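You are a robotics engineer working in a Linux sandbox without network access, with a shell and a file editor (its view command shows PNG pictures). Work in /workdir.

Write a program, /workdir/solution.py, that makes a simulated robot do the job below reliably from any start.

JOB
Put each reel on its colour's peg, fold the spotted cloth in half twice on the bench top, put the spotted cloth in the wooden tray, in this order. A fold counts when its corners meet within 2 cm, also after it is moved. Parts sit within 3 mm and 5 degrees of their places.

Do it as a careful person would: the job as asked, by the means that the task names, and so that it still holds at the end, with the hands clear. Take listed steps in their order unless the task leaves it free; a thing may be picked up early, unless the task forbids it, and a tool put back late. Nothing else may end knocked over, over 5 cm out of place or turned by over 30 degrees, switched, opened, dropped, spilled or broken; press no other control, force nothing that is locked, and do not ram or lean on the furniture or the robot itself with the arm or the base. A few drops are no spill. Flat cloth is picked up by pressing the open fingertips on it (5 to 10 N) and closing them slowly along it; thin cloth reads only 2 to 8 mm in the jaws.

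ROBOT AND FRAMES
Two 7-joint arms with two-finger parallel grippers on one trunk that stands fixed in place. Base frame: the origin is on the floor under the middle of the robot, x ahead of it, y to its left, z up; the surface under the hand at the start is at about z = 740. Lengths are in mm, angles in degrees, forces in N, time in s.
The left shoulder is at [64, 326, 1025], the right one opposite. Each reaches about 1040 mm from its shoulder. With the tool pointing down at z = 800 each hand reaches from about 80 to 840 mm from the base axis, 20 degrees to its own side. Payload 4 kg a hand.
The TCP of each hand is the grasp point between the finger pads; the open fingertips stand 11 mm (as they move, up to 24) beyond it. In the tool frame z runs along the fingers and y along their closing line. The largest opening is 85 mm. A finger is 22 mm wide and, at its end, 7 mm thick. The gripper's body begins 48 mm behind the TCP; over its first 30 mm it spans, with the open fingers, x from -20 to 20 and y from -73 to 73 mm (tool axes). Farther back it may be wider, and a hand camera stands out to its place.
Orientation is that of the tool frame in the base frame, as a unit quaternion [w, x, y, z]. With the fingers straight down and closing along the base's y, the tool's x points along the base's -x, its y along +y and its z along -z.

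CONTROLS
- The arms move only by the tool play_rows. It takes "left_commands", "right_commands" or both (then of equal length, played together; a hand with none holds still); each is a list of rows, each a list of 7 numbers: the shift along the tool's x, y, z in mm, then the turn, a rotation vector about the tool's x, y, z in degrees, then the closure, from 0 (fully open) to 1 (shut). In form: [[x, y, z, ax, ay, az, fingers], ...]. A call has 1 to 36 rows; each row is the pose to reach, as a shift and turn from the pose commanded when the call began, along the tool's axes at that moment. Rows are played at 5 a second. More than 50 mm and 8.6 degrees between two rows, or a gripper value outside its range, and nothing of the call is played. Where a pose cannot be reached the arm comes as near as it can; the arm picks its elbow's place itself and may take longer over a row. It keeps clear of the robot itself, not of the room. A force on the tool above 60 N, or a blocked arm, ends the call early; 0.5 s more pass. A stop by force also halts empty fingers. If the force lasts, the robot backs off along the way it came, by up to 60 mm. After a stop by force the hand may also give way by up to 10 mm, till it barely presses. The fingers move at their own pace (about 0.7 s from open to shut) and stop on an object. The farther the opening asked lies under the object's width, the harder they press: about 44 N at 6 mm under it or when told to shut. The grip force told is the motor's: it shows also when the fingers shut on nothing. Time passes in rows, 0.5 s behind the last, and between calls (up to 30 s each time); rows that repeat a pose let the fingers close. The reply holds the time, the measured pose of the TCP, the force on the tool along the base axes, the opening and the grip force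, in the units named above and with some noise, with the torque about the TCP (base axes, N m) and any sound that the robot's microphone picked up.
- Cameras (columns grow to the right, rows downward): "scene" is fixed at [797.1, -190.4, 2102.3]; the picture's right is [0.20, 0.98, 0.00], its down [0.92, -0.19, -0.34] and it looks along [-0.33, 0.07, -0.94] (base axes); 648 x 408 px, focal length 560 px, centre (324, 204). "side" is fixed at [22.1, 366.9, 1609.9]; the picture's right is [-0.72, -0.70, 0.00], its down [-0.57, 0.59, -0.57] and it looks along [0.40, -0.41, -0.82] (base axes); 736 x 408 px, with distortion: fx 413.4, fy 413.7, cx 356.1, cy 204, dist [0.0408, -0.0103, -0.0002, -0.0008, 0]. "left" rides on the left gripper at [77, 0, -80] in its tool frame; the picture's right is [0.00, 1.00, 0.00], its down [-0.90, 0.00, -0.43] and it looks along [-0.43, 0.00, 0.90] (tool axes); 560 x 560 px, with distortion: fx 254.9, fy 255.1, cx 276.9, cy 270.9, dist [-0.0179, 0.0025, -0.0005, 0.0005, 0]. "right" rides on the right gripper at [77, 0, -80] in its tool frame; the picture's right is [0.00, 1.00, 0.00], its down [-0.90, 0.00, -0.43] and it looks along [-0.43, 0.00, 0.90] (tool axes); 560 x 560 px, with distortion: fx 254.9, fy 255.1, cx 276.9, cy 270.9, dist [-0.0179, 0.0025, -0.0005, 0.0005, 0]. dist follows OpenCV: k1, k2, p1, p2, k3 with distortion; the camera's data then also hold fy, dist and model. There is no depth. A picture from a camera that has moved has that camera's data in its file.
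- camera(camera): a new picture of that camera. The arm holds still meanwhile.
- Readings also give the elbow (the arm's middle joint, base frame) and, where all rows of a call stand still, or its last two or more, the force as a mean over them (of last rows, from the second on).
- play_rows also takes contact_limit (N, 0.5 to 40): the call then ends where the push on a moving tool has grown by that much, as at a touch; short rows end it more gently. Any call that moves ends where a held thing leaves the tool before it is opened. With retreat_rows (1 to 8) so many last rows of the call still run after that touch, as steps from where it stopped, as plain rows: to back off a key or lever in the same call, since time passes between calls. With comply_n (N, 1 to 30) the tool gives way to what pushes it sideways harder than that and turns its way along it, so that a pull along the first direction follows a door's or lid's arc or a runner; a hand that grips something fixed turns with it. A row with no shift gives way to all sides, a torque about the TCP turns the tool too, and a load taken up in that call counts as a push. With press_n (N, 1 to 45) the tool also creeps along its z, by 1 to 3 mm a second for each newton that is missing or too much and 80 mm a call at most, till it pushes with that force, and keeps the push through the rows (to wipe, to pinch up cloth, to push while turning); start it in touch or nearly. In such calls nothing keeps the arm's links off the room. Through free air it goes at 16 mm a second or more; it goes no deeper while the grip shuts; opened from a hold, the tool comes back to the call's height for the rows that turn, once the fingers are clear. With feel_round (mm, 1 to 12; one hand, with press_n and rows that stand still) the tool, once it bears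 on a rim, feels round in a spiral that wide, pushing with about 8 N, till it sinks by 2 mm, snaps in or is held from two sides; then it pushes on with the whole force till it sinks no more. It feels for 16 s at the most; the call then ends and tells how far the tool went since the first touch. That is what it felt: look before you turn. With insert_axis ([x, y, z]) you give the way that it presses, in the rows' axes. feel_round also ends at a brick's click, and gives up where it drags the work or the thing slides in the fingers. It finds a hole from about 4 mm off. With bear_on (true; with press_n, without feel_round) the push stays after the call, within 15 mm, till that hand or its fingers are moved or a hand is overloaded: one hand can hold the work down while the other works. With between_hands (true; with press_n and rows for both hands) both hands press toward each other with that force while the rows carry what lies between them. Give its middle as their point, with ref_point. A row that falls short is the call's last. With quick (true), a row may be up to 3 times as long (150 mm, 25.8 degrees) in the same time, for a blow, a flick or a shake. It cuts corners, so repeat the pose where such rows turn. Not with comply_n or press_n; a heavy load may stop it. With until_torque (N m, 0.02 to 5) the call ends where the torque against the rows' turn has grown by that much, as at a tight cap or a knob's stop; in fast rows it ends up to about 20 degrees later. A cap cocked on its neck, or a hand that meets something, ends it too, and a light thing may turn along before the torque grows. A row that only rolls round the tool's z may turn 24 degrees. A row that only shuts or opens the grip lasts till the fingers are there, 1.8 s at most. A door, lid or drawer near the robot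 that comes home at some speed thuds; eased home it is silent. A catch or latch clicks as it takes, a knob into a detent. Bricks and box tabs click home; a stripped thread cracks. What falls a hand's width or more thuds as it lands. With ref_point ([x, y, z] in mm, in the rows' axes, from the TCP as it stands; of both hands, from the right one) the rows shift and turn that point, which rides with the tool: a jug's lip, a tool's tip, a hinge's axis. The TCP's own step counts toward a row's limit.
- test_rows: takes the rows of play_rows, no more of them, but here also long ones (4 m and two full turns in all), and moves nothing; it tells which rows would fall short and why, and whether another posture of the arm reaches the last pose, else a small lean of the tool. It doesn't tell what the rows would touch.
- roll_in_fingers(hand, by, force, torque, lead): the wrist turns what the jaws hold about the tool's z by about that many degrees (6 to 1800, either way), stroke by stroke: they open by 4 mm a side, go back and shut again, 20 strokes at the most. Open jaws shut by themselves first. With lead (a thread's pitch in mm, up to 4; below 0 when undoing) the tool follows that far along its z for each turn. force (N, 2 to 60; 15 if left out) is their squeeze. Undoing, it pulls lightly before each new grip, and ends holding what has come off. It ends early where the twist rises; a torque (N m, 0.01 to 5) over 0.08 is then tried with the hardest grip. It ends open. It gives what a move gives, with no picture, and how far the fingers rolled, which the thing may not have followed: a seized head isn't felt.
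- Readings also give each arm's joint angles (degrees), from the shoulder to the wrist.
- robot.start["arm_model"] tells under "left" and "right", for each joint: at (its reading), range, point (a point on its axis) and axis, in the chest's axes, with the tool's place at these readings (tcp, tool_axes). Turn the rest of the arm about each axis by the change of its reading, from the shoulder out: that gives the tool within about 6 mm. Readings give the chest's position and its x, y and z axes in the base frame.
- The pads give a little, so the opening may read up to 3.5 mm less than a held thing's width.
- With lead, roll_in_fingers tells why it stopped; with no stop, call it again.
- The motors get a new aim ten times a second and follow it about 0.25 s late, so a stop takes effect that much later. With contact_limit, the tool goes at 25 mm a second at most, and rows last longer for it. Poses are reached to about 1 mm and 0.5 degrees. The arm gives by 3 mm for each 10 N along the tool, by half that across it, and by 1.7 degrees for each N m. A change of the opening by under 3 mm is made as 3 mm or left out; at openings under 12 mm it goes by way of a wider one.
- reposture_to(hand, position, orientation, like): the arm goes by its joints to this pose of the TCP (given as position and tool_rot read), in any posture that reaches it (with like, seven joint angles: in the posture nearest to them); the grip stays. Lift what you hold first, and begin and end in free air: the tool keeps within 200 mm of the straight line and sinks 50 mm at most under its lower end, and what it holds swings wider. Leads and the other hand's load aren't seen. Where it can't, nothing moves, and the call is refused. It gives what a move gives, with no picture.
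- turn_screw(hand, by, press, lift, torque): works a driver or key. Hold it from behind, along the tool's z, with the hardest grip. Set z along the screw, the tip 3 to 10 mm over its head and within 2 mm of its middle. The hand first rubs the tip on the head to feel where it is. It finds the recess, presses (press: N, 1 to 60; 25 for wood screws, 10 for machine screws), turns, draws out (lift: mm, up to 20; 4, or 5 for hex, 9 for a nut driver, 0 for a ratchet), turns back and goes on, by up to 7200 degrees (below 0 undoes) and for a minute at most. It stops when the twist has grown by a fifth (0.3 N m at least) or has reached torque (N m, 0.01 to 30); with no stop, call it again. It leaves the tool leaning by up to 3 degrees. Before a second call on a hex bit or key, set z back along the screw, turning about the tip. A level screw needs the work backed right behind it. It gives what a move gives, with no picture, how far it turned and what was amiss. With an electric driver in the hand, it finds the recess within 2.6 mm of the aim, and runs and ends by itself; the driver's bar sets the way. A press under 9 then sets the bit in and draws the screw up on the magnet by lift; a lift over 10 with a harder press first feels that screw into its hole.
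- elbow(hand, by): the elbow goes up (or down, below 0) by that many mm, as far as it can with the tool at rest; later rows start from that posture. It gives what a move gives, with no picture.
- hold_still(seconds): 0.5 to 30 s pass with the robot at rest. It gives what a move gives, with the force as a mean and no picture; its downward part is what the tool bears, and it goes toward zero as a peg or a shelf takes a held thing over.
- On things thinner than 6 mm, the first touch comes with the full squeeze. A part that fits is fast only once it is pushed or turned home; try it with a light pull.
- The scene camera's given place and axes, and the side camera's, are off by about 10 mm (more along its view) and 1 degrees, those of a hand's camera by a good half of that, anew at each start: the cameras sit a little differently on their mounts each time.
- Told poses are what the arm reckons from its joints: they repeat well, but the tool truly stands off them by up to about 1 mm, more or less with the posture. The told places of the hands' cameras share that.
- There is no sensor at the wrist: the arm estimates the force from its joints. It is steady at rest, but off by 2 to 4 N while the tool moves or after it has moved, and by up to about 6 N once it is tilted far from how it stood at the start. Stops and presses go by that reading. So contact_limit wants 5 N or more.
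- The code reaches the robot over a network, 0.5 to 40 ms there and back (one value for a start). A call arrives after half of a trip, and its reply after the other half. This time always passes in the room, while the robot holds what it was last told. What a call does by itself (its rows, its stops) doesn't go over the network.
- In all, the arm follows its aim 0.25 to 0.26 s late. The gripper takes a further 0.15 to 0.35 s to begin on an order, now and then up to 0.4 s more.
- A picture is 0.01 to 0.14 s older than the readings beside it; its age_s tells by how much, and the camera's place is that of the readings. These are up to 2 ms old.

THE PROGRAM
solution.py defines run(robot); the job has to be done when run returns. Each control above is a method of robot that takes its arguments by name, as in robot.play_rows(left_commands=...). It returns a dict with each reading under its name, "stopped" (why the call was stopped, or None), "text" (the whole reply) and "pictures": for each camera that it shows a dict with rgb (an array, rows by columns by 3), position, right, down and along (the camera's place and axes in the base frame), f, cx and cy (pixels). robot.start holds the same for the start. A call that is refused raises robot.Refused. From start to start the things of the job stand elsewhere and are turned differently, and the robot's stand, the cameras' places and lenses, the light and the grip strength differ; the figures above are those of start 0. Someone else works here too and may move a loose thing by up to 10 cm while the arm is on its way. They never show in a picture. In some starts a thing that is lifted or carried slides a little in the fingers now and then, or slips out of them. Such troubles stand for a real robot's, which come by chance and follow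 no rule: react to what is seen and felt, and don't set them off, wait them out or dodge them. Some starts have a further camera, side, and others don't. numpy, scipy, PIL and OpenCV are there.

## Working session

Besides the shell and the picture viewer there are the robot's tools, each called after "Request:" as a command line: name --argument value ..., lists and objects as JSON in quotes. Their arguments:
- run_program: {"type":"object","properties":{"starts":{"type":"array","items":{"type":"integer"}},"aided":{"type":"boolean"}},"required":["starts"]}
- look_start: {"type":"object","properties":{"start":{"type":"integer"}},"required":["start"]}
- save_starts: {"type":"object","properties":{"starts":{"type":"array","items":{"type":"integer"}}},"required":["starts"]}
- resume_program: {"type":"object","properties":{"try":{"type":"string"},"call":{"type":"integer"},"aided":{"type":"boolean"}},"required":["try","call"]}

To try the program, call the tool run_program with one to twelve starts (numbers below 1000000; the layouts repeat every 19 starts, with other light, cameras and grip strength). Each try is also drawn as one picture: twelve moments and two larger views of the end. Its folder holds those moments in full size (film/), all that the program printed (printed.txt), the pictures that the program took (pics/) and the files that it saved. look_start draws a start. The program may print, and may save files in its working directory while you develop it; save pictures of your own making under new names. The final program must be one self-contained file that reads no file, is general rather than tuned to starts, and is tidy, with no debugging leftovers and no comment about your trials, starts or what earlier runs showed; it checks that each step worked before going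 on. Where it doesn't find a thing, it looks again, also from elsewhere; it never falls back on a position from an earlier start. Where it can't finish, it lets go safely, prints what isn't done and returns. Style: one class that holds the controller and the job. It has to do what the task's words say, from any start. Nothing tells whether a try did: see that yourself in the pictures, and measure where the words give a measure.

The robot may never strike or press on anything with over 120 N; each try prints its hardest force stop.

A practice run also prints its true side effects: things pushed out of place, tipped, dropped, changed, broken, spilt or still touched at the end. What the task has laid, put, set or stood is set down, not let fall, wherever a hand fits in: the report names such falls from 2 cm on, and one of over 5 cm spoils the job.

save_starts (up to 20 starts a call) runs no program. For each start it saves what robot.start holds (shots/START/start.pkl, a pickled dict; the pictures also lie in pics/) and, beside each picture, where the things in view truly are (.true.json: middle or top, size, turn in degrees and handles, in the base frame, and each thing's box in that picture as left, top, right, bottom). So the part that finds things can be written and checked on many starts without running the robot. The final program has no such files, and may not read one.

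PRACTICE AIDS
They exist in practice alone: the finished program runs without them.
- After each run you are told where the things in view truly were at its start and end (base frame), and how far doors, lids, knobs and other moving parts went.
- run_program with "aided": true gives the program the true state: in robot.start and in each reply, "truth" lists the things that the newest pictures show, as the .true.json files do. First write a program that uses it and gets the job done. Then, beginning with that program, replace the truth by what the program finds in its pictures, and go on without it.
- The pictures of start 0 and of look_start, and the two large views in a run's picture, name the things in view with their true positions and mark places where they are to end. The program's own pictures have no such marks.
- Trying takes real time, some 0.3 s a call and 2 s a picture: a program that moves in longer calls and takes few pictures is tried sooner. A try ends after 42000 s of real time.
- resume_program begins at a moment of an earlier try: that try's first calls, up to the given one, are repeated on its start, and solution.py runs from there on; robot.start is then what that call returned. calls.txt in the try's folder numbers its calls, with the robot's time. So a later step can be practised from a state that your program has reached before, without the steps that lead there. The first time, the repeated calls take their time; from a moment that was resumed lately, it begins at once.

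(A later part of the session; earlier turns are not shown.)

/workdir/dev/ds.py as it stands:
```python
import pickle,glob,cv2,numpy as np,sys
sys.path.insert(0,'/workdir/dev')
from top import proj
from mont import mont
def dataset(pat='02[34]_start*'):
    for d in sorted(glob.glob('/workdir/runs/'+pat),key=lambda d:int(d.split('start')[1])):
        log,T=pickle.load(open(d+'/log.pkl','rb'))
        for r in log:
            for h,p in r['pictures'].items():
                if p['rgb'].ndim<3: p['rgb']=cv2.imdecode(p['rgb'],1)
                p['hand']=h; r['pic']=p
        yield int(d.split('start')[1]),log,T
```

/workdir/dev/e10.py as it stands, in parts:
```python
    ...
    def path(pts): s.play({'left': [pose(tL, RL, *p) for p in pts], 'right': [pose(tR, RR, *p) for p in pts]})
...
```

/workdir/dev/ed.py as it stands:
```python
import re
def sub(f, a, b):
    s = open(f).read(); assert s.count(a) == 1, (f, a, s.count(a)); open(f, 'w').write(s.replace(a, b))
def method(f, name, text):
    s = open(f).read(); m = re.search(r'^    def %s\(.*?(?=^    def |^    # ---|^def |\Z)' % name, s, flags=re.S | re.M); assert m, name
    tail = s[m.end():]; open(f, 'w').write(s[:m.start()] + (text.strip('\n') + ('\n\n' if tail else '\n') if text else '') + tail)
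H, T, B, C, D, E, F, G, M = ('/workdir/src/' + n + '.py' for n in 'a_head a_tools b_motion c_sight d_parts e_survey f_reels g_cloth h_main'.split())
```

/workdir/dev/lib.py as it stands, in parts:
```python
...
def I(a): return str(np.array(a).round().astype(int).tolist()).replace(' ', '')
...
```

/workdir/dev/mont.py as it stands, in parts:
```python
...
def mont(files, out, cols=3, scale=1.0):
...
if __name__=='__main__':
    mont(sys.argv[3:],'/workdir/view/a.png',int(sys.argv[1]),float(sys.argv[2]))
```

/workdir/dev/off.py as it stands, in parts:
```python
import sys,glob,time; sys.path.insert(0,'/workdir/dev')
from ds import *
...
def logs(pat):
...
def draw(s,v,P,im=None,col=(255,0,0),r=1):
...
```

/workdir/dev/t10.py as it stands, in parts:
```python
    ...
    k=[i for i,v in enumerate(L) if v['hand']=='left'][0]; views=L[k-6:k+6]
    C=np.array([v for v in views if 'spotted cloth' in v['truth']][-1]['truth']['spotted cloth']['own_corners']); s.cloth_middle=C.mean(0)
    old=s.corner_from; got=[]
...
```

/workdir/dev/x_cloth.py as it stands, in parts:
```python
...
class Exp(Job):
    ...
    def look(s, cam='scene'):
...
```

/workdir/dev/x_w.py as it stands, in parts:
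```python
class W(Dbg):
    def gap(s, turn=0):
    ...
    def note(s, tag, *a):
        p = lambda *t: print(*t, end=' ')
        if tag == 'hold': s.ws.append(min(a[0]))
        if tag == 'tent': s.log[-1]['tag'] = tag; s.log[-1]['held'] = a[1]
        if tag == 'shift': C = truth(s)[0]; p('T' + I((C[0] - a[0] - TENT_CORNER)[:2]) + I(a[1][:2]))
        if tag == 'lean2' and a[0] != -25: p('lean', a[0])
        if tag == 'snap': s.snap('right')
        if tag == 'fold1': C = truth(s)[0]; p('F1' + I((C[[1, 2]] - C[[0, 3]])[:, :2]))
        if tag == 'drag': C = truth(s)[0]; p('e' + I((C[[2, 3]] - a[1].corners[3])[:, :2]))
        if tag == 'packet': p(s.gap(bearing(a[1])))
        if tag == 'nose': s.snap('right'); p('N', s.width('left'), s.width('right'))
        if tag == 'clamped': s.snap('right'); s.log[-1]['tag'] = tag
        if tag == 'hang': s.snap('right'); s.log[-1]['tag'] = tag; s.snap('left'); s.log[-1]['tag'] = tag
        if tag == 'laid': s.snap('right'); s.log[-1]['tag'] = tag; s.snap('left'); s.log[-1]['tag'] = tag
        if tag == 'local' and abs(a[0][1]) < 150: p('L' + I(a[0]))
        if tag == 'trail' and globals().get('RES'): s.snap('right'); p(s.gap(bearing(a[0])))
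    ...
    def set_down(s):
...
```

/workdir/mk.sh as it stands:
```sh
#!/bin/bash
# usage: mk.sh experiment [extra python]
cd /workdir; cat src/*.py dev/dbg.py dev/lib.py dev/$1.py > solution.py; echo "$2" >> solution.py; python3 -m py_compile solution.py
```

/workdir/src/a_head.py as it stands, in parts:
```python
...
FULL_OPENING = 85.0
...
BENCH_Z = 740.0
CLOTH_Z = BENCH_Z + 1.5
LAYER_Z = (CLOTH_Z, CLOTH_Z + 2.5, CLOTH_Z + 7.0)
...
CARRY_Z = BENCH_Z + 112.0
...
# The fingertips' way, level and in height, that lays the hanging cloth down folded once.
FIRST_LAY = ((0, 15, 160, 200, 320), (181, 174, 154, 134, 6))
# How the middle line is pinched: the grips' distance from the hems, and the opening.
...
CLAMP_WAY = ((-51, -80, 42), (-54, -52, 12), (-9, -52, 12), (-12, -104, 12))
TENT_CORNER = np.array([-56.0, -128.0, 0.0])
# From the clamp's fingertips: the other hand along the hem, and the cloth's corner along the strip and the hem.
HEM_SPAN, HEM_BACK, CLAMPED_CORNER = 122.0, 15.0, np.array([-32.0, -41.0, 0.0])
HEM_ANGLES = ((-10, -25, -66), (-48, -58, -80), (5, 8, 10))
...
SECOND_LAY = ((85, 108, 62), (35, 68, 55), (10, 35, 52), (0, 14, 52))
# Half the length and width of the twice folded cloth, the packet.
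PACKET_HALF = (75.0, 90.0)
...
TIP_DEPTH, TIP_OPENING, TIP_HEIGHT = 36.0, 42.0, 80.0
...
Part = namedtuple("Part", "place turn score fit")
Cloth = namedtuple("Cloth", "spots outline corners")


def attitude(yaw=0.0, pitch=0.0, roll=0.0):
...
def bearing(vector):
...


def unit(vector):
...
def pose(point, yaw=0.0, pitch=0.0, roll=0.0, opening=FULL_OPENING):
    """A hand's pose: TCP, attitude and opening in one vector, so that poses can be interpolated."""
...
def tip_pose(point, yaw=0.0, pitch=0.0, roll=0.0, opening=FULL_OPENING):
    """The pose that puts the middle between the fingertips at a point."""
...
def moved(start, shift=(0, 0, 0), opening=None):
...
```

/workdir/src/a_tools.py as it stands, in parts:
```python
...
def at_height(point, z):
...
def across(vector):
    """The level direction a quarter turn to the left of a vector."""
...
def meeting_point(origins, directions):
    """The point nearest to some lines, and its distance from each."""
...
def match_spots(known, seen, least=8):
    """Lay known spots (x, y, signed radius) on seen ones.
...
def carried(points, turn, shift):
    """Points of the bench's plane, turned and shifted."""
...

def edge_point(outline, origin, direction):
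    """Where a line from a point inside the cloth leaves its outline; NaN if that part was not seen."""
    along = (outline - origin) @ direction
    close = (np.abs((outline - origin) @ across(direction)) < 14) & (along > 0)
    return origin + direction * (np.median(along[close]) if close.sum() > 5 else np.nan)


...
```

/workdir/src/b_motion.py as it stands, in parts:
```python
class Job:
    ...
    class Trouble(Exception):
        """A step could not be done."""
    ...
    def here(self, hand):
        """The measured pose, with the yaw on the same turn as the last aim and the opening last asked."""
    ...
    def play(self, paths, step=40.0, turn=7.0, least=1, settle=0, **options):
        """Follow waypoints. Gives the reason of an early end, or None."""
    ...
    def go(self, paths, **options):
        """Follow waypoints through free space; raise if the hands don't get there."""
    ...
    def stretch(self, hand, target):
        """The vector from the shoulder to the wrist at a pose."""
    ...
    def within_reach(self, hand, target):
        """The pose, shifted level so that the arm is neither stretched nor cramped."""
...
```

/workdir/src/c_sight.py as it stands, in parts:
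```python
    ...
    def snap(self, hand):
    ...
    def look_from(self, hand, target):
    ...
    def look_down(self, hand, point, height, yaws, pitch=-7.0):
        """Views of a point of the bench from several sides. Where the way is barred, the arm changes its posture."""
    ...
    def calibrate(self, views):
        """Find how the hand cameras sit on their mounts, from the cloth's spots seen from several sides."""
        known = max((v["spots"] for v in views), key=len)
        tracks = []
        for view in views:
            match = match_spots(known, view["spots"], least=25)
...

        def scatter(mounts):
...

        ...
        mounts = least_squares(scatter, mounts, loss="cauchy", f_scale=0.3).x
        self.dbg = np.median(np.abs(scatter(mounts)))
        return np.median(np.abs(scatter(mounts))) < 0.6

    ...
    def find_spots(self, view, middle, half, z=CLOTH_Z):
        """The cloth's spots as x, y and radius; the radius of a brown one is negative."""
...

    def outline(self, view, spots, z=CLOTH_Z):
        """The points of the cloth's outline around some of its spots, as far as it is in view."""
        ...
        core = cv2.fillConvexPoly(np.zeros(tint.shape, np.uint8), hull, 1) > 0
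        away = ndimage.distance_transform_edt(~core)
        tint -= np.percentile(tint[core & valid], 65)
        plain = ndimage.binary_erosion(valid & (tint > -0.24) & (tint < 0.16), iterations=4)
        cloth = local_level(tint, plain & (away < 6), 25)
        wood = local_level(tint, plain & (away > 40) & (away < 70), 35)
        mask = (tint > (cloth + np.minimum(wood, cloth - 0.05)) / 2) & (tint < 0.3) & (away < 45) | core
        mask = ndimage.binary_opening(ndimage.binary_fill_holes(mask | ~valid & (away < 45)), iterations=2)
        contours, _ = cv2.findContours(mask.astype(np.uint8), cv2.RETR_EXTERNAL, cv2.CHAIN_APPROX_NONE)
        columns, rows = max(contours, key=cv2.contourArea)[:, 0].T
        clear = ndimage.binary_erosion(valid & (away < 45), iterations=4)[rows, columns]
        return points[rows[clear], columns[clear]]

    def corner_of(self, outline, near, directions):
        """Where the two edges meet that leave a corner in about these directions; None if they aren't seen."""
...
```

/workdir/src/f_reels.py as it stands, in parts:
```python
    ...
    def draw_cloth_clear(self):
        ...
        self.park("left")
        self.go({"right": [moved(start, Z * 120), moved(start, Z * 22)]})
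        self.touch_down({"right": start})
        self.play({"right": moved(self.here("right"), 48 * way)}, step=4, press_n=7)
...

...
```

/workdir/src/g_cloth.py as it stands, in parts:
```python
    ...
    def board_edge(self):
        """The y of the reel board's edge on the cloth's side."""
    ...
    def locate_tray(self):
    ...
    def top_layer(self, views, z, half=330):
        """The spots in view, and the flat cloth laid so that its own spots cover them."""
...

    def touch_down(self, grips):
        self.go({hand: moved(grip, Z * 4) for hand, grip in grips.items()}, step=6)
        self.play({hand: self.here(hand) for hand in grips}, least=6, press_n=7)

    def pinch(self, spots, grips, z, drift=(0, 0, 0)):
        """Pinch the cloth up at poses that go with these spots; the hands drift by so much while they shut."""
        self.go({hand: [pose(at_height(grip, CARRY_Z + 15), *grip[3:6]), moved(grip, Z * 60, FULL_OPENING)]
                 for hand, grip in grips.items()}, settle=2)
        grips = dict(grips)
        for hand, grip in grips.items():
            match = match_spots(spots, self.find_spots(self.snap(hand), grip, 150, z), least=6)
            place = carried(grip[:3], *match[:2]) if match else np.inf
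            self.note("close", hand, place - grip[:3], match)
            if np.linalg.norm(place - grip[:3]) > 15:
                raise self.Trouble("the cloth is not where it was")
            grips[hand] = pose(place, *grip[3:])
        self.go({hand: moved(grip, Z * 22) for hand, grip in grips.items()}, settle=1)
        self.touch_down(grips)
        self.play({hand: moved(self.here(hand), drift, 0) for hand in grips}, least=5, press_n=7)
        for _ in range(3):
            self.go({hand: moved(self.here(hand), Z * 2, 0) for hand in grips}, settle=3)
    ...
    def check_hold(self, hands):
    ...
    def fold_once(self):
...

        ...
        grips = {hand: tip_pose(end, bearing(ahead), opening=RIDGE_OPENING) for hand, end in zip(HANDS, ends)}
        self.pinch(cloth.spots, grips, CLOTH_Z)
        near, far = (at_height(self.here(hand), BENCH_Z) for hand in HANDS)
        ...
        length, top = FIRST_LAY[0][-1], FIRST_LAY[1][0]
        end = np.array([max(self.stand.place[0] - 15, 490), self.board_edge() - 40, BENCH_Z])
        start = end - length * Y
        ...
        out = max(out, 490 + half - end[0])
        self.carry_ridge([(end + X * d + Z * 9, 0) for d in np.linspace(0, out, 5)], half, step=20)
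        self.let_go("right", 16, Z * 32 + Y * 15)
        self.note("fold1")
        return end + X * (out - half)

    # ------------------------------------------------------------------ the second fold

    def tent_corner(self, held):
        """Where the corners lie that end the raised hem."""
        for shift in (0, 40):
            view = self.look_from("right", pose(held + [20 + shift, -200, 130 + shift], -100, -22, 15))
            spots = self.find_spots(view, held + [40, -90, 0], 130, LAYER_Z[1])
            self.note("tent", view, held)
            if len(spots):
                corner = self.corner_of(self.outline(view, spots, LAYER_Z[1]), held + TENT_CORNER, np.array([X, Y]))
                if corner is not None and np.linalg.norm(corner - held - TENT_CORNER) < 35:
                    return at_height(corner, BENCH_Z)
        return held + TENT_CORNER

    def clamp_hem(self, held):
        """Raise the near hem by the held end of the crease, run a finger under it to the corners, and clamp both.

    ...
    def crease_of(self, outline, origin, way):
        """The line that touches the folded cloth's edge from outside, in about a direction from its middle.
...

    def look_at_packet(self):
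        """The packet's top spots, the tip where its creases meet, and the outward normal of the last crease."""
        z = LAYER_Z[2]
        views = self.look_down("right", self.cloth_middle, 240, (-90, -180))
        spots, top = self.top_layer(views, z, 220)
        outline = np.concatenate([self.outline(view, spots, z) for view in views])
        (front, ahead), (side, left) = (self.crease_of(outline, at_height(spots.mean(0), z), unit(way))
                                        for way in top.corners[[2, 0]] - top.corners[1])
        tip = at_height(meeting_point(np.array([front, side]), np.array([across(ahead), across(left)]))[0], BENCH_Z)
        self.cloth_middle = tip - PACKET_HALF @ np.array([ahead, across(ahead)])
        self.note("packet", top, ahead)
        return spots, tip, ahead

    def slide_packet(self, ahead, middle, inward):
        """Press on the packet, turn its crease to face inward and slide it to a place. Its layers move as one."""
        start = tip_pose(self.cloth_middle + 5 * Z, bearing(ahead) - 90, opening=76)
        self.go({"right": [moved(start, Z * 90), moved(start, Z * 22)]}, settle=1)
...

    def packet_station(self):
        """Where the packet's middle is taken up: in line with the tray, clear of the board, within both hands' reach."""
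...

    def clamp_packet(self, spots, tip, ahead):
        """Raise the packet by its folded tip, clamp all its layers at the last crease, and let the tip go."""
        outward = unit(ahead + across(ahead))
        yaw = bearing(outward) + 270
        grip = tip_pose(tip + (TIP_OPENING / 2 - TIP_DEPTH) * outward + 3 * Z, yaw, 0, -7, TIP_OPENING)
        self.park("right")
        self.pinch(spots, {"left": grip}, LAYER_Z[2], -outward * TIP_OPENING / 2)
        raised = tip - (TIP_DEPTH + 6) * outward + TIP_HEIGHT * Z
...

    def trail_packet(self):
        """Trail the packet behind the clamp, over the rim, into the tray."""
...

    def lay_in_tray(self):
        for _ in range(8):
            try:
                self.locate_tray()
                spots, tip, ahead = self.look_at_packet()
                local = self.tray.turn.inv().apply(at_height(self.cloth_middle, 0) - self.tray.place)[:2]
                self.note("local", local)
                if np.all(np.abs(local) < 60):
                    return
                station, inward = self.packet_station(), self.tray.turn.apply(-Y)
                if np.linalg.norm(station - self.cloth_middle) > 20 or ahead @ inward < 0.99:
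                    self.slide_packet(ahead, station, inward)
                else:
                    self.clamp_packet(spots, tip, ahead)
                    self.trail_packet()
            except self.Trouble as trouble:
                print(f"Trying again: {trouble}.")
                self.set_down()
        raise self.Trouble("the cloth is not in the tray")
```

Request:
run_program --starts '[0,1,2,3,7,8,9,15]' --aided true

```text
start 0: the program ran to its end; ended at 266 s after 167 calls; force stops 0; side effects: none; picture: runs/086_start0/film.png
truly, at the start (base frame, mm): red waxed thread reel middle [431.0, 271.0, 769.0], turned -25.0 degrees; yellow waxed thread reel middle [553.0, 245.0, 769.0], turned -90.0 degrees; blue waxed thread reel middle [354.0, 322.0, 754.0], turned 174.0 degrees; green waxed thread reel middle [299.0, 238.0, 769.0], turned -101.0 degrees; black waxed thread reel middle [426.0, 216.0, 769.0], turned -104.0 degrees; spotted cloth middle [501.0, -94.0, 741.0], its own corners [[370.0, 112.0, 741.0], [327.0, -248.0, 741.0], [624.0, -292.0, 741.0], [667.0, 68.0, 742.0]], 100% lying open; bench top top [635.0, -155.0, 740.0], turned -90.0 degrees; sewing tray top [391.0, -423.0, 745.0], turned -95.0 degrees; reel board middle [435.0, 200.0, 747.0], turned -90.0 degrees; reel stand middle [435.0, 160.0, 771.0], turned -90.0 degrees; wooden tray middle [391.0, -423.0, 752.0], turned -95.0 degrees
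truly, at the end (base frame, mm): red waxed thread reel middle [431.0, 271.0, 769.0], turned -25.0 degrees; yellow waxed thread reel middle [553.0, 245.0, 769.0], turned -90.0 degrees; blue waxed thread reel middle [354.0, 322.0, 754.0], turned 174.0 degrees; green waxed thread reel middle [299.0, 238.0, 769.0], turned -101.0 degrees; black waxed thread reel middle [426.0, 216.0, 769.0], turned -104.0 degrees; spotted cloth middle [388.0, -428.0, 750.0], its own corners [[313.0, -336.0, 749.0], [317.0, -346.0, 751.0], [306.0, -351.0, 746.0], [315.0, -350.0, 748.0]], 27% lying open; bench top top [635.0, -155.0, 740.0], turned -90.0 degrees; sewing tray top [391.0, -423.0, 745.0], turned -95.0 degrees; wooden tray middle [391.0, -423.0, 752.0], turned -95.0 degrees; reel board middle [435.0, 200.0, 747.0], turned -90.0 degrees; reel stand middle [435.0, 160.0, 771.0], turned -90.0 degrees; teal t-shirt middle [629.0, -646.0, 772.0], its own corners (two of the hem, then the upper outer ends) [[541.0, -654.0, 742.0], [614.0, -641.0, 741.0], [674.0, -744.0, 741.0], [570.0, -570.0, 741.0]], the middle of its top edge [716.0, -669.0, 742.0], 21% lying open
F1[[6,3],[5,-12]] T[1,1][0,0] e[[5,-7],[3,2]] G14[[-9,-6],[4,-9],[3,0]] G14[[-8,-6],[5,-9],[4,0]] N 2.4 3.6 G17[[-9,-5],[6,-10],[4,-2]] L[-8,-9] Done.
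wmin 2.0

start 1: the program ran to its end; ended at 205 s after 131 calls; force stops 0; side effects: none; picture: runs/086_start1/film.png
truly, at the start (base frame, mm): red waxed thread reel middle [313.0, 4.0, 754.0], turned -89.0 degrees; yellow waxed thread reel middle [478.0, 118.0, 769.0], turned -160.0 degrees; blue waxed thread reel middle [329.0, 127.0, 760.0], turned -171.0 degrees; green waxed thread reel middle [423.0, 154.0, 764.0], turned 129.0 degrees; black waxed thread reel middle [534.0, 74.0, 769.0], turned -113.0 degrees; spotted cloth middle [568.0, -244.0, 741.0], its own corners [[479.0, -20.0, 757.0], [368.0, -361.0, 741.0], [650.0, -462.0, 741.0], [761.0, -118.0, 742.0]], 100% lying open; bench top top [685.0, -305.0, 740.0], turned -90.0 degrees; sewing tray top [491.0, -572.0, 745.0], turned -90.0 degrees; reel stand middle [485.0, 10.0, 771.0], turned -90.0 degrees; reel board middle [485.0, 50.0, 747.0], turned -90.0 degrees; wooden tray middle [491.0, -572.0, 752.0], turned -90.0 degrees
truly, at the end (base frame, mm): red waxed thread reel middle [313.0, 4.0, 754.0], turned -89.0 degrees; yellow waxed thread reel middle [478.0, 118.0, 769.0], turned -160.0 degrees; blue waxed thread reel middle [329.0, 127.0, 760.0], turned -171.0 degrees; green waxed thread reel middle [423.0, 154.0, 764.0], turned 129.0 degrees; black waxed thread reel middle [534.0, 74.0, 769.0], turned -113.0 degrees; spotted cloth middle [434.0, -163.0, 744.0], its own corners [[346.0, -80.0, 743.0], [351.0, -92.0, 747.0], [348.0, -92.0, 741.0], [354.0, -94.0, 743.0]], 28% lying open; bench top top [685.0, -305.0, 740.0], turned -90.0 degrees; sewing tray top [491.0, -572.0, 745.0], turned -90.0 degrees; reel stand middle [485.0, 10.0, 771.0], turned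 -90.0 degrees; wooden tray middle [491.0, -572.0, 752.0], turned -90.0 degrees; reel board middle [485.0, 50.0, 747.0], turned -90.0 degrees; teal t-shirt middle [679.0, -796.0, 772.0], its own corners (two of the hem, then the upper outer ends) [[592.0, -803.0, 742.0], [664.0, -791.0, 741.0], [725.0, -894.0, 741.0], [620.0, -720.0, 741.0]], the middle of its top edge [766.0, -819.0, 742.0], 21% lying open
F1[[9,3],[8,-8]] T[-3,2][0,0] e[[-2,-2],[0,4]] G15[[-11,-5],[0,-3],[2,2]] G16[[-12,-5],[0,-3],[2,3]] Trying again: a move ended early (out of reach).
['clamp_packet1292', 'pinch1076'] ['left hand out of reach, approached as far as the arm can: row 19 (row 19: joint 4 at its end (1 is at the shoulder); short by 22.0 mm and 6.0 degrees)']
wmin 2.0

start 2: the program ran to its end; ended at 201 s after 131 calls; force stops 0; side effects: none; picture: runs/086_start2/film.png
truly, at the start (base frame, mm): red waxed thread reel middle [485.0, 145.0, 769.0], turned -90.0 degrees; yellow waxed thread reel middle [603.0, 145.0, 769.0], turned -90.0 degrees; blue waxed thread reel middle [363.0, 168.0, 769.0], turned 83.0 degrees; green waxed thread reel middle [375.0, 111.0, 769.0], turned -101.0 degrees; black waxed thread reel middle [437.0, 156.0, 769.0], turned -53.0 degrees; spotted cloth middle [536.0, -180.0, 741.0], its own corners [[422.0, 33.0, 756.0], [350.0, -319.0, 741.0], [641.0, -385.0, 741.0], [714.0, -32.0, 742.0]], 100% lying open; bench top top [685.0, -255.0, 740.0], turned -90.0 degrees; sewing tray top [494.0, -509.0, 745.0], turned -94.0 degrees; reel stand middle [485.0, 60.0, 771.0], turned -90.0 degrees; reel board middle [485.0, 100.0, 747.0], turned -90.0 degrees; wooden tray middle [494.0, -509.0, 752.0], turned -94.0 degrees
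truly, at the end (base frame, mm): red waxed thread reel middle [485.0, 145.0, 769.0], turned -90.0 degrees; yellow waxed thread reel middle [603.0, 145.0, 769.0], turned -90.0 degrees; blue waxed thread reel middle [363.0, 168.0, 769.0], turned 83.0 degrees; green waxed thread reel middle [375.0, 111.0, 769.0], turned -101.0 degrees; black waxed thread reel middle [437.0, 156.0, 769.0], turned -53.0 degrees; spotted cloth middle [488.0, -109.0, 744.0], its own corners [[405.0, -21.0, 741.0], [408.0, -32.0, 746.0], [405.0, -40.0, 741.0], [407.0, -39.0, 743.0]], 28% lying open; bench top top [685.0, -255.0, 740.0], turned -90.0 degrees; sewing tray top [494.0, -509.0, 745.0], turned -94.0 degrees; reel stand middle [485.0, 60.0, 771.0], turned -90.0 degrees; wooden tray middle [494.0, -509.0, 752.0], turned -94.0 degrees; reel board middle [485.0, 100.0, 747.0], turned -90.0 degrees; teal t-shirt middle [679.0, -746.0, 772.0], its own corners (two of the hem, then the upper outer ends) [[591.0, -754.0, 742.0], [664.0, -741.0, 741.0], [724.0, -844.0, 741.0], [620.0, -670.0, 741.0]], the middle of its top edge [766.0, -769.0, 742.0], 21% lying open
F1[[7,1],[5,-3]] T[-3,2][0,0] e[[3,-2],[2,0]] G18[[-11,-5],[7,-3],[6,-1]] G19[[-11,-3],[8,-3],[7,-1]] Trying again: a move ended early (out of reach).
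['clamp_packet1292', 'pinch1076'] ['left hand out of reach, approached as far as the arm can: row 18 (row 18: joint 4 at its end (1 is at the shoulder); short by 15.0 mm and 4.0 degrees)']
wmin 2.5

start 3: the program ran to its end; ended at 268 s after 170 calls; force stops 0; side effects: none; picture: runs/086_start3/film.png
truly, at the start (base frame, mm): red waxed thread reel middle [385.0, 145.0, 769.0], turned -90.0 degrees; yellow waxed thread reel middle [543.0, 57.0, 760.0], turned -76.0 degrees; blue waxed thread reel middle [217.0, 138.0, 754.0], turned -93.0 degrees; green waxed thread reel middle [313.0, 200.0, 760.0], turned -44.0 degrees; black waxed thread reel middle [444.0, 145.0, 769.0], turned -90.0 degrees; spotted cloth middle [462.0, -204.0, 741.0], its own corners [[321.0, -5.0, 741.0], [295.0, -366.0, 741.0], [594.0, -396.0, 741.0], [620.0, -35.0, 742.0]], 100% lying open; bench top top [585.0, -255.0, 740.0], turned -90.0 degrees; sewing tray top [384.0, -513.0, 745.0], turned -85.0 degrees; reel stand middle [385.0, 60.0, 771.0], turned -90.0 degrees; reel board middle [385.0, 100.0, 747.0], turned -90.0 degrees; wooden tray middle [384.0, -513.0, 752.0], turned -85.0 degrees
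truly, at the end (base frame, mm): red waxed thread reel middle [385.0, 145.0, 769.0], turned -90.0 degrees; yellow waxed thread reel middle [543.0, 57.0, 760.0], turned -76.0 degrees; blue waxed thread reel middle [217.0, 138.0, 754.0], turned -93.0 degrees; green waxed thread reel middle [313.0, 200.0, 760.0], turned -44.0 degrees; black waxed thread reel middle [444.0, 145.0, 769.0], turned -90.0 degrees; spotted cloth middle [383.0, -522.0, 749.0], its own corners [[298.0, -439.0, 748.0], [302.0, -453.0, 752.0], [292.0, -455.0, 746.0], [296.0, -457.0, 748.0]], 27% lying open; bench top top [585.0, -255.0, 740.0], turned -90.0 degrees; sewing tray top [384.0, -513.0, 745.0], turned -85.0 degrees; wooden tray middle [384.0, -513.0, 752.0], turned -85.0 degrees; reel board middle [385.0, 100.0, 747.0], turned -90.0 degrees; reel stand middle [385.0, 60.0, 771.0], turned -90.0 degrees; teal t-shirt middle [579.0, -746.0, 772.0], its own corners (two of the hem, then the upper outer ends) [[492.0, -753.0, 742.0], [564.0, -741.0, 741.0], [624.0, -844.0, 741.0], [520.0, -670.0, 741.0]], the middle of its top edge [666.0, -769.0, 742.0], 21% lying open
F1[[7,3],[8,-8]] T[-2,2][0,0] e[[-2,-4],[0,2]] G16[[-14,-3],[0,-7],[2,-3]] G17[[-15,-4],[-1,-8],[2,-3]] N 3.0 3.3 G18[[-14,-3],[1,-10],[3,-6]] L[-9,-17] Done.
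wmin 2.2

start 7: the program ran to its end; ended at 268 s after 170 calls; force stops 0; side effects: none; picture: runs/086_start7/film.png
truly, at the start (base frame, mm): red waxed thread reel middle [440.0, 265.0, 754.0], turned -6.0 degrees; yellow waxed thread reel middle [528.0, 189.0, 769.0], turned -165.0 degrees; blue waxed thread reel middle [279.0, 239.0, 760.0], turned 156.0 degrees; green waxed thread reel middle [380.0, 263.0, 754.0], turned 176.0 degrees; black waxed thread reel middle [426.0, 162.0, 769.0], turned 82.0 degrees; spotted cloth middle [489.0, -204.0, 744.0], its own corners [[398.0, 21.0, 741.0], [292.0, -326.0, 742.0], [571.0, -411.0, 746.0], [681.0, -77.0, 742.0]], 100% lying open; bench top top [635.0, -205.0, 740.0], turned -90.0 degrees; sewing tray top [470.0, -455.0, 745.0], turned -87.0 degrees; reel board middle [435.0, 150.0, 747.0], turned -90.0 degrees; reel stand middle [435.0, 110.0, 771.0], turned -90.0 degrees; wooden tray middle [470.0, -455.0, 752.0], turned -87.0 degrees
truly, at the end (base frame, mm): red waxed thread reel middle [440.0, 265.0, 754.0], turned -6.0 degrees; yellow waxed thread reel middle [528.0, 189.0, 769.0], turned -165.0 degrees; blue waxed thread reel middle [279.0, 239.0, 760.0], turned 156.0 degrees; green waxed thread reel middle [380.0, 263.0, 754.0], turned 176.0 degrees; black waxed thread reel middle [426.0, 162.0, 769.0], turned 82.0 degrees; spotted cloth middle [469.0, -460.0, 749.0], its own corners [[380.0, -379.0, 746.0], [387.0, -388.0, 751.0], [380.0, -397.0, 746.0], [385.0, -396.0, 748.0]], 26% lying open; bench top top [635.0, -205.0, 740.0], turned -90.0 degrees; sewing tray top [470.0, -455.0, 745.0], turned -87.0 degrees; wooden tray middle [470.0, -455.0, 752.0],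 turned -87.0 degrees; reel board middle [435.0, 150.0, 747.0], turned -90.0 degrees; reel stand middle [435.0, 110.0, 771.0], turned -90.0 degrees; teal t-shirt middle [629.0, -696.0, 772.0], its own corners (two of the hem, then the upper outer ends) [[542.0, -703.0, 742.0], [614.0, -691.0, 741.0], [674.0, -794.0, 741.0], [570.0, -620.0, 741.0]], the middle of its top edge [716.0, -719.0, 742.0], 21% lying open
F1[[7,3],[7,-5]] T[-2,6][-2,4] e[[1,-3],[1,2]] G16[[-9,-7],[6,-6],[6,-2]] G18[[-10,-6],[6,-6],[7,-1]] N 2.5 3.6 G18[[-9,-7],[9,-7],[8,-2]] L[8,-10] Done.
wmin 2.5

start 8: the program ran to its end; ended at 259 s after 167 calls; force stops 0; side effects: none; picture: runs/086_start8/film.png
truly, at the start (base frame, mm): red waxed thread reel middle [442.0, 280.0, 769.0], turned 138.0 degrees; yellow waxed thread reel middle [602.0, 228.0, 754.0], turned -92.0 degrees; blue waxed thread reel middle [255.0, 270.0, 754.0], turned 96.0 degrees; green waxed thread reel middle [343.0, 266.0, 769.0], turned -67.0 degrees; black waxed thread reel middle [520.0, 238.0, 769.0], turned -38.0 degrees; spotted cloth middle [524.0, -117.0, 741.0], its own corners [[456.0, 114.0, 748.0], [314.0, -217.0, 742.0], [590.0, -321.0, 772.0], [728.0, -9.0, 742.0]], 100% lying open; bench top top [635.0, -155.0, 740.0], turned -90.0 degrees; sewing tray top [436.0, -404.0, 745.0], turned -102.0 degrees; reel board middle [435.0, 200.0, 747.0], turned -90.0 degrees; reel stand middle [435.0, 160.0, 771.0], turned -90.0 degrees; wooden tray middle [436.0, -404.0, 752.0], turned -102.0 degrees
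truly, at the end (base frame, mm): red waxed thread reel middle [442.0, 280.0, 769.0], turned 138.0 degrees; yellow waxed thread reel middle [602.0, 228.0, 754.0], turned -92.0 degrees; blue waxed thread reel middle [255.0, 270.0, 754.0], turned 96.0 degrees; green waxed thread reel middle [343.0, 266.0, 769.0], turned -67.0 degrees; black waxed thread reel middle [520.0, 238.0, 769.0], turned -38.0 degrees; spotted cloth middle [431.0, -413.0, 749.0], its own corners [[372.0, -310.0, 748.0], [372.0, -324.0, 752.0], [363.0, -324.0, 746.0], [370.0, -324.0, 748.0]], 28% lying open; bench top top [635.0, -155.0, 740.0], turned -90.0 degrees; sewing tray top [436.0, -404.0, 745.0], turned -102.0 degrees; wooden tray middle [436.0, -404.0, 752.0], turned -102.0 degrees; reel board middle [435.0, 200.0, 747.0], turned -90.0 degrees; reel stand middle [435.0, 160.0, 771.0], turned -90.0 degrees; teal t-shirt middle [629.0, -646.0, 772.0], its own corners (two of the hem, then the upper outer ends) [[541.0, -654.0, 742.0], [614.0, -641.0, 741.0], [674.0, -744.0, 741.0], [570.0, -570.0, 741.0]], the middle of its top edge [716.0, -669.0, 742.0], 21% lying open
F1[[6,3],[5,-7]] T[-3,3][-2,2] e[[0,-5],[-1,3]] G15[[-10,-6],[4,-9],[3,-2]] G16[[-10,-5],[5,-8],[3,-1]] N 2.7 3.5 G17[[-14,-2],[1,-9],[0,-2]] L[-11,-20] Done.
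wmin 2.4

start 9: the program ran to its end; ended at 288 s after 186 calls; force stops 0; side effects: none; picture: runs/086_start9/film.png
truly, at the start (base frame, mm): red waxed thread reel middle [490.0, 263.0, 769.0], turned 51.0 degrees; yellow waxed thread reel middle [606.0, 226.0, 769.0], turned -14.0 degrees; blue waxed thread reel middle [352.0, 268.0, 769.0], turned 127.0 degrees; green waxed thread reel middle [426.0, 245.0, 769.0], turned -90.0 degrees; black waxed thread reel middle [544.0, 245.0, 769.0], turned -90.0 degrees; spotted cloth middle [543.0, -103.0, 742.0], its own corners [[418.0, 106.0, 741.0], [366.0, -253.0, 741.0], [648.0, -301.0, 753.0], [713.0, 54.0, 742.0]], 100% lying open; bench top top [685.0, -155.0, 740.0], turned -90.0 degrees; sewing tray top [520.0, -401.0, 745.0], turned -80.0 degrees; reel stand middle [485.0, 160.0, 771.0], turned -90.0 degrees; reel board middle [485.0, 200.0, 747.0], turned -90.0 degrees
truly, at the end (base frame, mm): red waxed thread reel middle [490.0, 263.0, 769.0], turned 51.0 degrees; yellow waxed thread reel middle [606.0, 226.0, 769.0], turned -14.0 degrees; blue waxed thread reel middle [352.0, 268.0, 769.0], turned 127.0 degrees; green waxed thread reel middle [426.0, 245.0, 769.0], turned -90.0 degrees; black waxed thread reel middle [544.0, 245.0, 769.0], turned -90.0 degrees; spotted cloth middle [529.0, -406.0, 749.0], its own corners [[438.0, -326.0, 746.0], [443.0, -336.0, 751.0], [441.0, -345.0, 746.0], [445.0, -342.0, 747.0]], 27% lying open; bench top top [685.0, -155.0, 740.0], turned -90.0 degrees; sewing tray top [520.0, -401.0, 745.0], turned -80.0 degrees; wooden tray middle [520.0, -401.0, 752.0], turned -80.0 degrees; reel board middle [485.0, 200.0, 747.0], turned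 -90.0 degrees; reel stand middle [485.0, 160.0, 771.0], turned -90.0 degrees; teal t-shirt middle [679.0, -646.0, 772.0], its own corners (two of the hem, then the upper outer ends) [[591.0, -654.0, 742.0], [664.0, -641.0, 741.0], [724.0, -744.0, 741.0], [620.0, -570.0, 741.0]], the middle of its top edge [766.0, -669.0, 742.0], 21% lying open
F1[[6,4],[5,-7]] T[-2,4][-1,2] e[[1,-3],[-1,3]] G17[[-10,-5],[7,-6],[5,0]] G17[[-10,-5],[7,-7],[4,0]] G16[[-10,-5],[6,-6],[4,0]] N 3.3 3.3 G19[[-10,-4],[9,-3],[6,1]] L[-1,-10] Done.
wmin 1.9

start 15: the program ran to its end; ended at 271 s after 169 calls; force stops 0; side effects: none; picture: runs/086_start15/film.png
truly, at the start (base frame, mm): red waxed thread reel middle [535.0, 245.0, 769.0], turned -90.0 degrees; yellow waxed thread reel middle [579.0, 317.0, 755.0], turned -11.0 degrees; blue waxed thread reel middle [427.0, 211.0, 769.0], turned -176.0 degrees; green waxed thread reel middle [480.0, 211.0, 769.0], turned 164.0 degrees; black waxed thread reel middle [666.0, 222.0, 769.0], turned -171.0 degrees; spotted cloth middle [588.0, -108.0, 741.0], its own corners [[496.0, 115.0, 751.0], [390.0, -228.0, 741.0], [673.0, -325.0, 741.0], [779.0, 21.0, 742.0]], 100% lying open; bench top top [735.0, -155.0, 740.0], turned -90.0 degrees; sewing tray top [511.0, -425.0, 745.0], turned -93.0 degrees; reel stand middle [535.0, 160.0, 771.0], turned -90.0 degrees; reel board middle [535.0, 200.0, 747.0], turned -90.0 degrees; wooden tray middle [511.0, -425.0, 752.0], turned -93.0 degrees
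truly, at the end (base frame, mm): red waxed thread reel middle [535.0, 245.0, 769.0], turned -90.0 degrees; yellow waxed thread reel middle [579.0, 317.0, 755.0], turned -11.0 degrees; blue waxed thread reel middle [427.0, 211.0, 769.0], turned -176.0 degrees; green waxed thread reel middle [480.0, 211.0, 769.0], turned 164.0 degrees; black waxed thread reel middle [666.0, 222.0, 769.0], turned -171.0 degrees; spotted cloth middle [518.0, -436.0, 751.0], its own corners [[461.0, -334.0, 746.0], [462.0, -349.0, 752.0], [452.0, -348.0, 746.0], [459.0, -350.0, 748.0]], 25% lying open; bench top top [735.0, -155.0, 740.0], turned -90.0 degrees; sewing tray top [511.0, -425.0, 745.0], turned -93.0 degrees; wooden tray middle [511.0, -425.0, 752.0], turned -93.0 degrees; reel board middle [535.0, 200.0, 747.0], turned -90.0 degrees; reel stand middle [535.0, 160.0, 771.0], turned -90.0 degrees; teal t-shirt middle [729.0, -646.0, 772.0], its own corners (two of the hem, then the upper outer ends) [[641.0, -654.0, 742.0], [714.0, -641.0, 741.0], [774.0, -744.0, 741.0], [670.0, -570.0, 741.0]], the middle of its top edge [816.0, -669.0, 742.0], 21% lying open
F1[[8,4],[8,-7]] T[-3,2][0,0] e[[2,-6],[1,0]] G17[[-11,-5],[6,-8],[6,-2]] G18[[-11,-5],[7,-8],[7,-2]] N 2.8 5.3 G17[[-12,-9],[4,-9],[2,-2]] L[27,-7] Done.
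wmin 2.0
```

```bash
cd /workdir; cat > dev/t11.py <<'E'
import sys; sys.path.insert(0,'/workdir/dev')
from off import *
from mont import mont
ims=[]
for n,s,L in logs(sys.argv[1]):
    for v in [v for v in L if v.get('tag')=='tent'][:1]:
        held=v['held']; spots=s.find_spots(v,held+[40,-90,0],130,LAYER_Z[1]); o=s.outline(v,spots,LAYER_Z[1])
        p=s.corner_of(o,held+TENT_CORNER,np.array([X,Y])); C=np.array(v['truth']['spotted cloth']['own_corners'])
        im=draw(s,v,o); draw(s,v,C[:2],im,(0,0,255),2); draw(s,v,np.c_[spots[:,:2],np.full(len(spots),744)],im,(0,255,0),2)
        cv2.putText(im,f'{n} {None if p is None else (p-C[0])[:2]}',(45,85),0,0.6,(0,0,255),2); ims.append(im[60:400,40:520])
mont(ims,'/workdir/view/a.png',4,0.85)
E
python3 dev/t11.py '086*'
```

```text
(no output)
```

View /workdir/view/a.png

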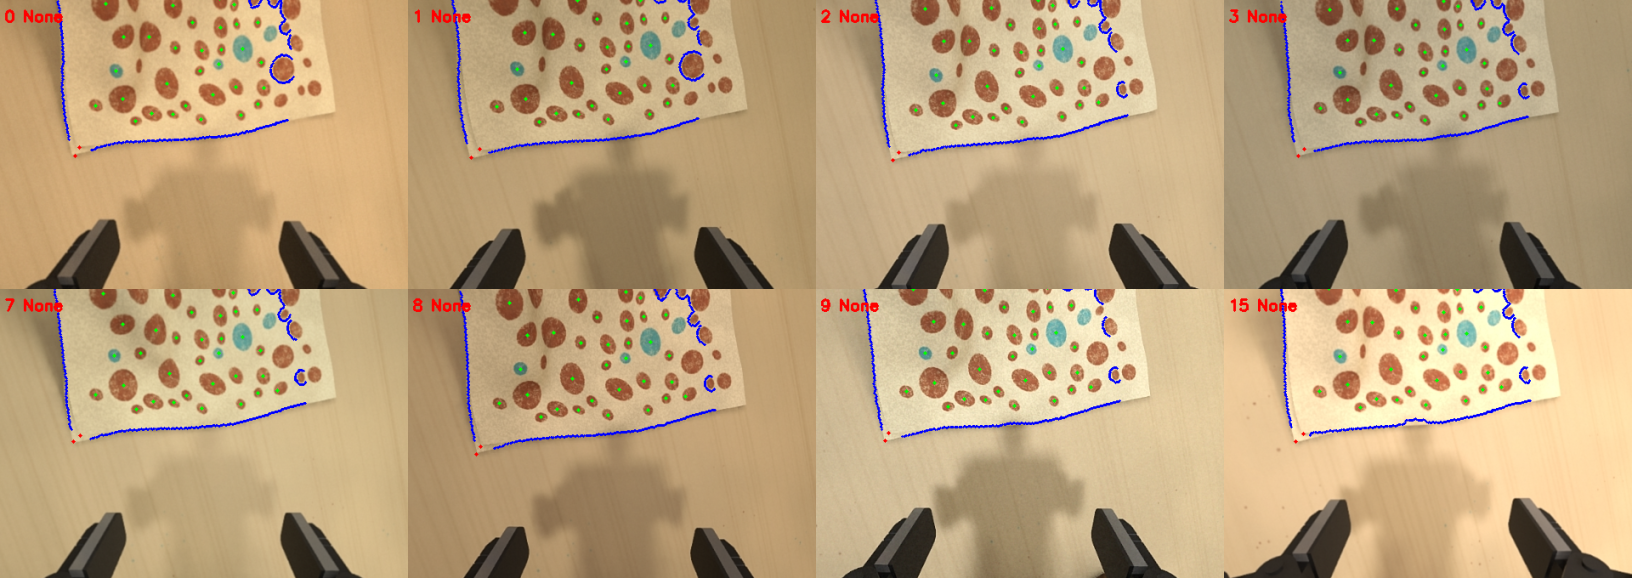

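```bash
cd /workdir; cat > /tmp/e.py <<'E'
import sys,re; sys.path.insert(0,'/workdir/dev')
from ed import *
sub(C,"        self.dbg = np.median(np.abs(scatter(mounts)))\n","")
sub(C,'def outline(self, view, spots, z=CLOTH_Z):','def outline(self, view, spots, z=CLOTH_Z, margin=45):')
sub(C,'        away = ndimage.distance_transform_edt(~core)\n','        away = ndimage.distance_transform_edt(~core)\n        near = away < margin\n')
sub(C,'(away > 40) & (away < 70), 35)','(away > margin - 5) & (away < margin + 25), 35)')
sub(C,'(tint < 0.3) & (away < 45) | core','(tint < 0.3) & near | core')
sub(C,'mask | ~valid & (away < 45))','mask | ~valid & near)')
sub(C,'valid & (away < 45), iterations=4)','valid & near, iterations=4)')
sub(H,'FIRST_LAY = ((0, 15, 160, 200, 320), (181, 174, 154, 134, 6))','FIRST_LAY = ((0, 15, 138, 178, 295), (181, 174, 154, 134, 11))')
sub(H,'np.array([-32.0, -41.0, 0.0])','np.array([-40.0, -41.0, 0.0])')
sub(H,'TENT_CORNER = np.array([-56.0, -128.0, 0.0])','TENT_CORNER = np.array([-57.0, -127.0, 0.0])')
sub(H,'# Half the length and width of the twice','''# Estimated gaps between the corners of a fold above this are beyond what the cameras could get wrong.
WORST_GAP = 30.0
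# Half the length and width of the twice''')
sub(T,'def edge_point(','''def folded(points, origin, normal):
    """Where points beyond a crease lie once they are folded back over it."""
    return points - 2 * np.multiply.outer((points - origin) @ normal, normal)


def edge_point(''')
method(G,'tent_corner','''
    def tent_corner(self, held):
        """Where the corners lie that end the raised hem."""
        for shift in (0, 30, 60):
            view = self.look_from("right", pose(held + [20 + shift, -200, 130 + shift], -100, -22, 15))
            spots = self.find_spots(view, held + [40, -90, 0], 130, LAYER_Z[1])
            self.note("tent", view, held)
            if len(spots):
                outline = self.outline(view, spots, LAYER_Z[1], 65)
                corner = self.corner_of(outline, held + TENT_CORNER, np.array([X, Y]))
                if corner is not None and np.linalg.norm(corner - held - TENT_CORNER) < 35:
                    return at_height(corner, BENCH_Z)
        return held + TENT_CORNER
''')
method(G,'touch_down','''
    def touch_down(self, grips):
        self.go({hand: moved(grip, Z * 22) for hand, grip in grips.items()}, settle=1)
        self.go({hand: moved(grip, Z * 4) for hand, grip in grips.items()}, step=6)
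        self.play({hand: self.here(hand) for hand in grips}, least=6, press_n=7)

    def approach(self, spots, grips, z):
        """Go above poses that go with these spots, and correct the poses by a close look."""
        self.go({hand: [self.within_reach(hand, pose(at_height(grip, CARRY_Z + 15), *grip[3:6])),
                        moved(grip, Z * 60, FULL_OPENING)] for hand, grip in grips.items()}, settle=2)
        corrected = {}
        for hand, grip in grips.items():
            match = match_spots(spots, self.find_spots(self.snap(hand), grip, 150, z), least=6)
            place = carried(grip[:3], *match[:2]) if match else np.inf
            self.note("close", hand, place - grip[:3], match)
            if np.linalg.norm(place - grip[:3]) > 15:
                raise self.Trouble("the cloth is not where it was")
            corrected[hand] = pose(place, *grip[3:])
        return corrected
''')
method(G,'pinch','''
    def pinch(self, grips, drift=(0, 0, 0)):
        """Pinch the cloth up; the hands drift by so much while they shut."""
        self.touch_down(grips)
        self.play({hand: moved(self.here(hand), drift, 0) for hand in grips}, least=5, press_n=7)
        for _ in range(3):
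            self.go({hand: moved(self.here(hand), Z * 2, 0) for hand in grips}, settle=3)
            if min(self.state[hand + "_grip_force"] for hand in grips) > 9:
                break
        self.check_hold(grips)
''')
sub(F,'''        self.go({"right": [moved(start, Z * 120), moved(start, Z * 22)]})
''','''        self.go({"right": moved(start, Z * 120)})
''')
sub(G,'self.pinch(cloth.spots, grips, CLOTH_Z)','self.pinch(self.approach(cloth.spots, grips, CLOTH_Z))')
sub(G,'self.pinch(spots, {"left": grip}, LAYER_Z[2], -outward * TIP_OPENING / 2)','self.pinch(self.approach(spots, {"left": grip}, LAYER_Z[2]), -outward * TIP_OPENING / 2)')
sub(G,'self.board_edge() - 40, BENCH_Z])','self.board_edge() - 65, BENCH_Z])')
sub(G,'[(end + X * d + Z * 9, 0)','[(end + X * d + Z * 12, 0)')
sub(G,'''        self.note("fold1")
        return end + X * (out - half)
''','''        self.cloth_middle = end + X * out - Y * PACKET_HALF[1]
        _, top = self.top_layer(self.look_down("right", self.cloth_middle, 260, (-100,)), LAYER_Z[1], 220)
        gaps = folded(top.corners[[0, 3]], end, Y) - top.corners[[1, 2]]
        self.note("fold1", gaps)
        if np.linalg.norm(gaps, axis=1).max() > WORST_GAP:
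            raise self.Trouble("the corners of the first fold do not meet")
        return end + X * (out - half)
''')
method(G,'look_at_packet','''
    def look_at_packet(self):
        z = LAYER_Z[2]
        views = self.look_down("right", self.cloth_middle, 240, (-90, -180))
        spots, top = self.top_layer(views, z, 240)
        outline = np.concatenate([self.outline(view, spots, z) for view in views])
        (front, ahead), (side, left) = (self.crease_of(outline, at_height(spots.mean(0), z), unit(way))
                                        for way in top.corners[[2, 0]] - top.corners[1])
        tip = at_height(meeting_point(np.array([front, side]), np.array([across(ahead), across(left)]))[0], BENCH_Z)
        self.cloth_middle = tip - PACKET_HALF @ np.array([ahead, across(ahead)])
        corners = top.corners.copy()
        corners[[0, 3]] = folded(corners[[0, 3]], side, left)
        corners[[2, 3]] = folded(corners[[2, 3]], front, ahead)
        self.note("packet", corners, ahead)
        return Packet(spots, tip, ahead, max(np.linalg.norm(a - b) for a, b in combinations(corners, 2)))
''')
sub(H,'Cloth = namedtuple("Cloth", "spots outline corners")','''Cloth = namedtuple("Cloth", "spots outline corners")
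# The top layer's spots, where the creases meet, the last crease's outward normal, the widest gap between corners.
Packet = namedtuple("Packet", "spots tip ahead gap")''')
method(G,'slide_packet','''
    def slide_packet(self, packet, middle, inward):
        """Press on the packet, turn its crease to face inward and slide it to a place. Its layers move as one."""
        start = tip_pose(self.cloth_middle + 5 * Z, bearing(packet.ahead) - 90, opening=76)
        self.touch_down(self.approach(packet.spots, {"right": start}, LAYER_Z[2]))
        start = self.here("right")
        end = pose(at_height(middle, start[2]), bearing(inward) - 90, opening=76)
        stop = self.play({"right": [pose((start[:3] + end[:3]) / 2, *end[3:]), end]}, step=12, turn=5, press_n=7)
        self.go({"right": moved(self.here("right"), Z * 40)}, step=15)
        self.cloth_middle = at_height(self.here("right"), BENCH_Z)
        if stop:
            raise self.Trouble(f"the cloth does not slide ({stop})")
''')
method(G,'packet_station','''
    def tip_grip(self, tip, ahead):
        """The left hand's pose that pinches the packet's folded tip."""
        outward = unit(ahead + across(ahead))
        return tip_pose(tip + (TIP_OPENING / 2 - TIP_DEPTH) * outward + 3 * Z, bearing(outward) + 270, 0, -7, TIP_OPENING)

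    def packet_station(self, inward):
        """Where the packet is taken up: in line with the tray, clear of the board, and in both hands' reach."""
        y = self.board_edge() - 125
        x = self.tray.place[0] + (y - self.tray.place[1]) * inward[0] / inward[1]
        station = np.array([max(x, self.stand.place[0] - 85, 350), y, BENCH_Z])
        tip = PACKET_HALF @ np.array([inward, across(inward)])
        while station[0] > 350 and np.linalg.norm(self.stretch("left", self.tip_grip(station + tip, inward))) > 695:
            station -= 5 * X
        return station
''')
sub(G,'''    def clamp_packet(self, spots, tip, ahead):
        """Raise the packet by its folded tip, clamp all its layers at the last crease, and let the tip go."""
        outward = unit(ahead + across(ahead))
        yaw = bearing(outward) + 270
        grip = tip_pose(tip + (TIP_OPENING / 2 - TIP_DEPTH) * outward + 3 * Z, yaw, 0, -7, TIP_OPENING)
''','''    def clamp_packet(self, packet):
        """Raise the packet by its folded tip, clamp all its layers at the last crease, and let the tip go."""
        spots, tip, ahead, _ = packet
        grip, outward = self.tip_grip(tip, ahead), unit(ahead + across(ahead))
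        yaw = grip[3]
''')
method(G,'lay_in_tray','''
    def lay_in_tray(self):
        for _ in range(8):
            try:
                self.locate_tray()
                packet, inward = self.look_at_packet(), self.tray.turn.apply(-Y)
                offset = self.tray.turn.inv().apply(self.cloth_middle - self.tray.place)[:2]
                self.note("local", offset)
                if np.abs(offset).max() < 60:
                    return
                station = self.packet_station(inward)
                if np.linalg.norm(station - self.cloth_middle) > 20 or packet.ahead @ inward < 0.99:
                    self.slide_packet(packet, station, inward)
                else:
                    self.clamp_packet(packet)
                    self.trail_packet()
            except self.Trouble as trouble:
                print(f"Trying again: {trouble}.")
                self.set_down()
        raise self.Trouble("the cloth is not in the tray")
''')
E
python3 /tmp/e.py; sed -i 's/o=s.outline(v,spots,LAYER_Z\[1\])/o=s.outline(v,spots,LAYER_Z[1],65)/; s/^        cv2.putText/        print(n,None if p is None else (p-C[0])[:2],end="; "); cv2.putText/' dev/t11.py; python3 dev/t11.py '086*'; echo; python3 dev/t11.py '083*'
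python3 - <<'E'
import re
s=open('/workdir/dev/x_w.py').read()
s=s.replace("p('F1' + I((C[[1, 2]] - C[[0, 3]])[:, :2]))","p('F1' + I((C[[1, 2]] - C[[0, 3]])[:, :2]) + '~' + I(-a[0][:, :2]))")
s=s.replace("if tag == 'packet': p(s.gap(bearing(a[1])))","""if tag == 'packet':
            s.np = getattr(s, 'np', 0) + 1
            if s.np != 2: p(s.gap(bearing(a[1])) + '~' + I(carried(a[0][[0, 2, 3]] - a[0][1], np.exp(-1j * np.radians(bearing(a[1]))), 0)[:, :2]))""")
open('/workdir/dev/x_w.py','w').write(s)
E
./mk.sh x_w "REELS=1; HALT=0"
```

```text
0 [-1.7  0.6]; 1 [-0.4 -1.8]; 2 [-1.3 -0.1]; 3 [-0.4 -0.1]; 7 [-0.7 -1.8]; 8 [1.2 0.2]; 9 [-0.1 -1.6]; 15 [-1.6 -1.9]; 
0 [-0.4  0.9]; 1 [-1.2 -2.3]; 2 [-0.8 -0.6]; 3 [-0.1  0.8]; 6 [ 0.6 -0.5]; 8 None; 9 [ 0.3 -2.3]; 15 [-0.4 -0.7]; 18 [-0.4 -0.3]; 
```

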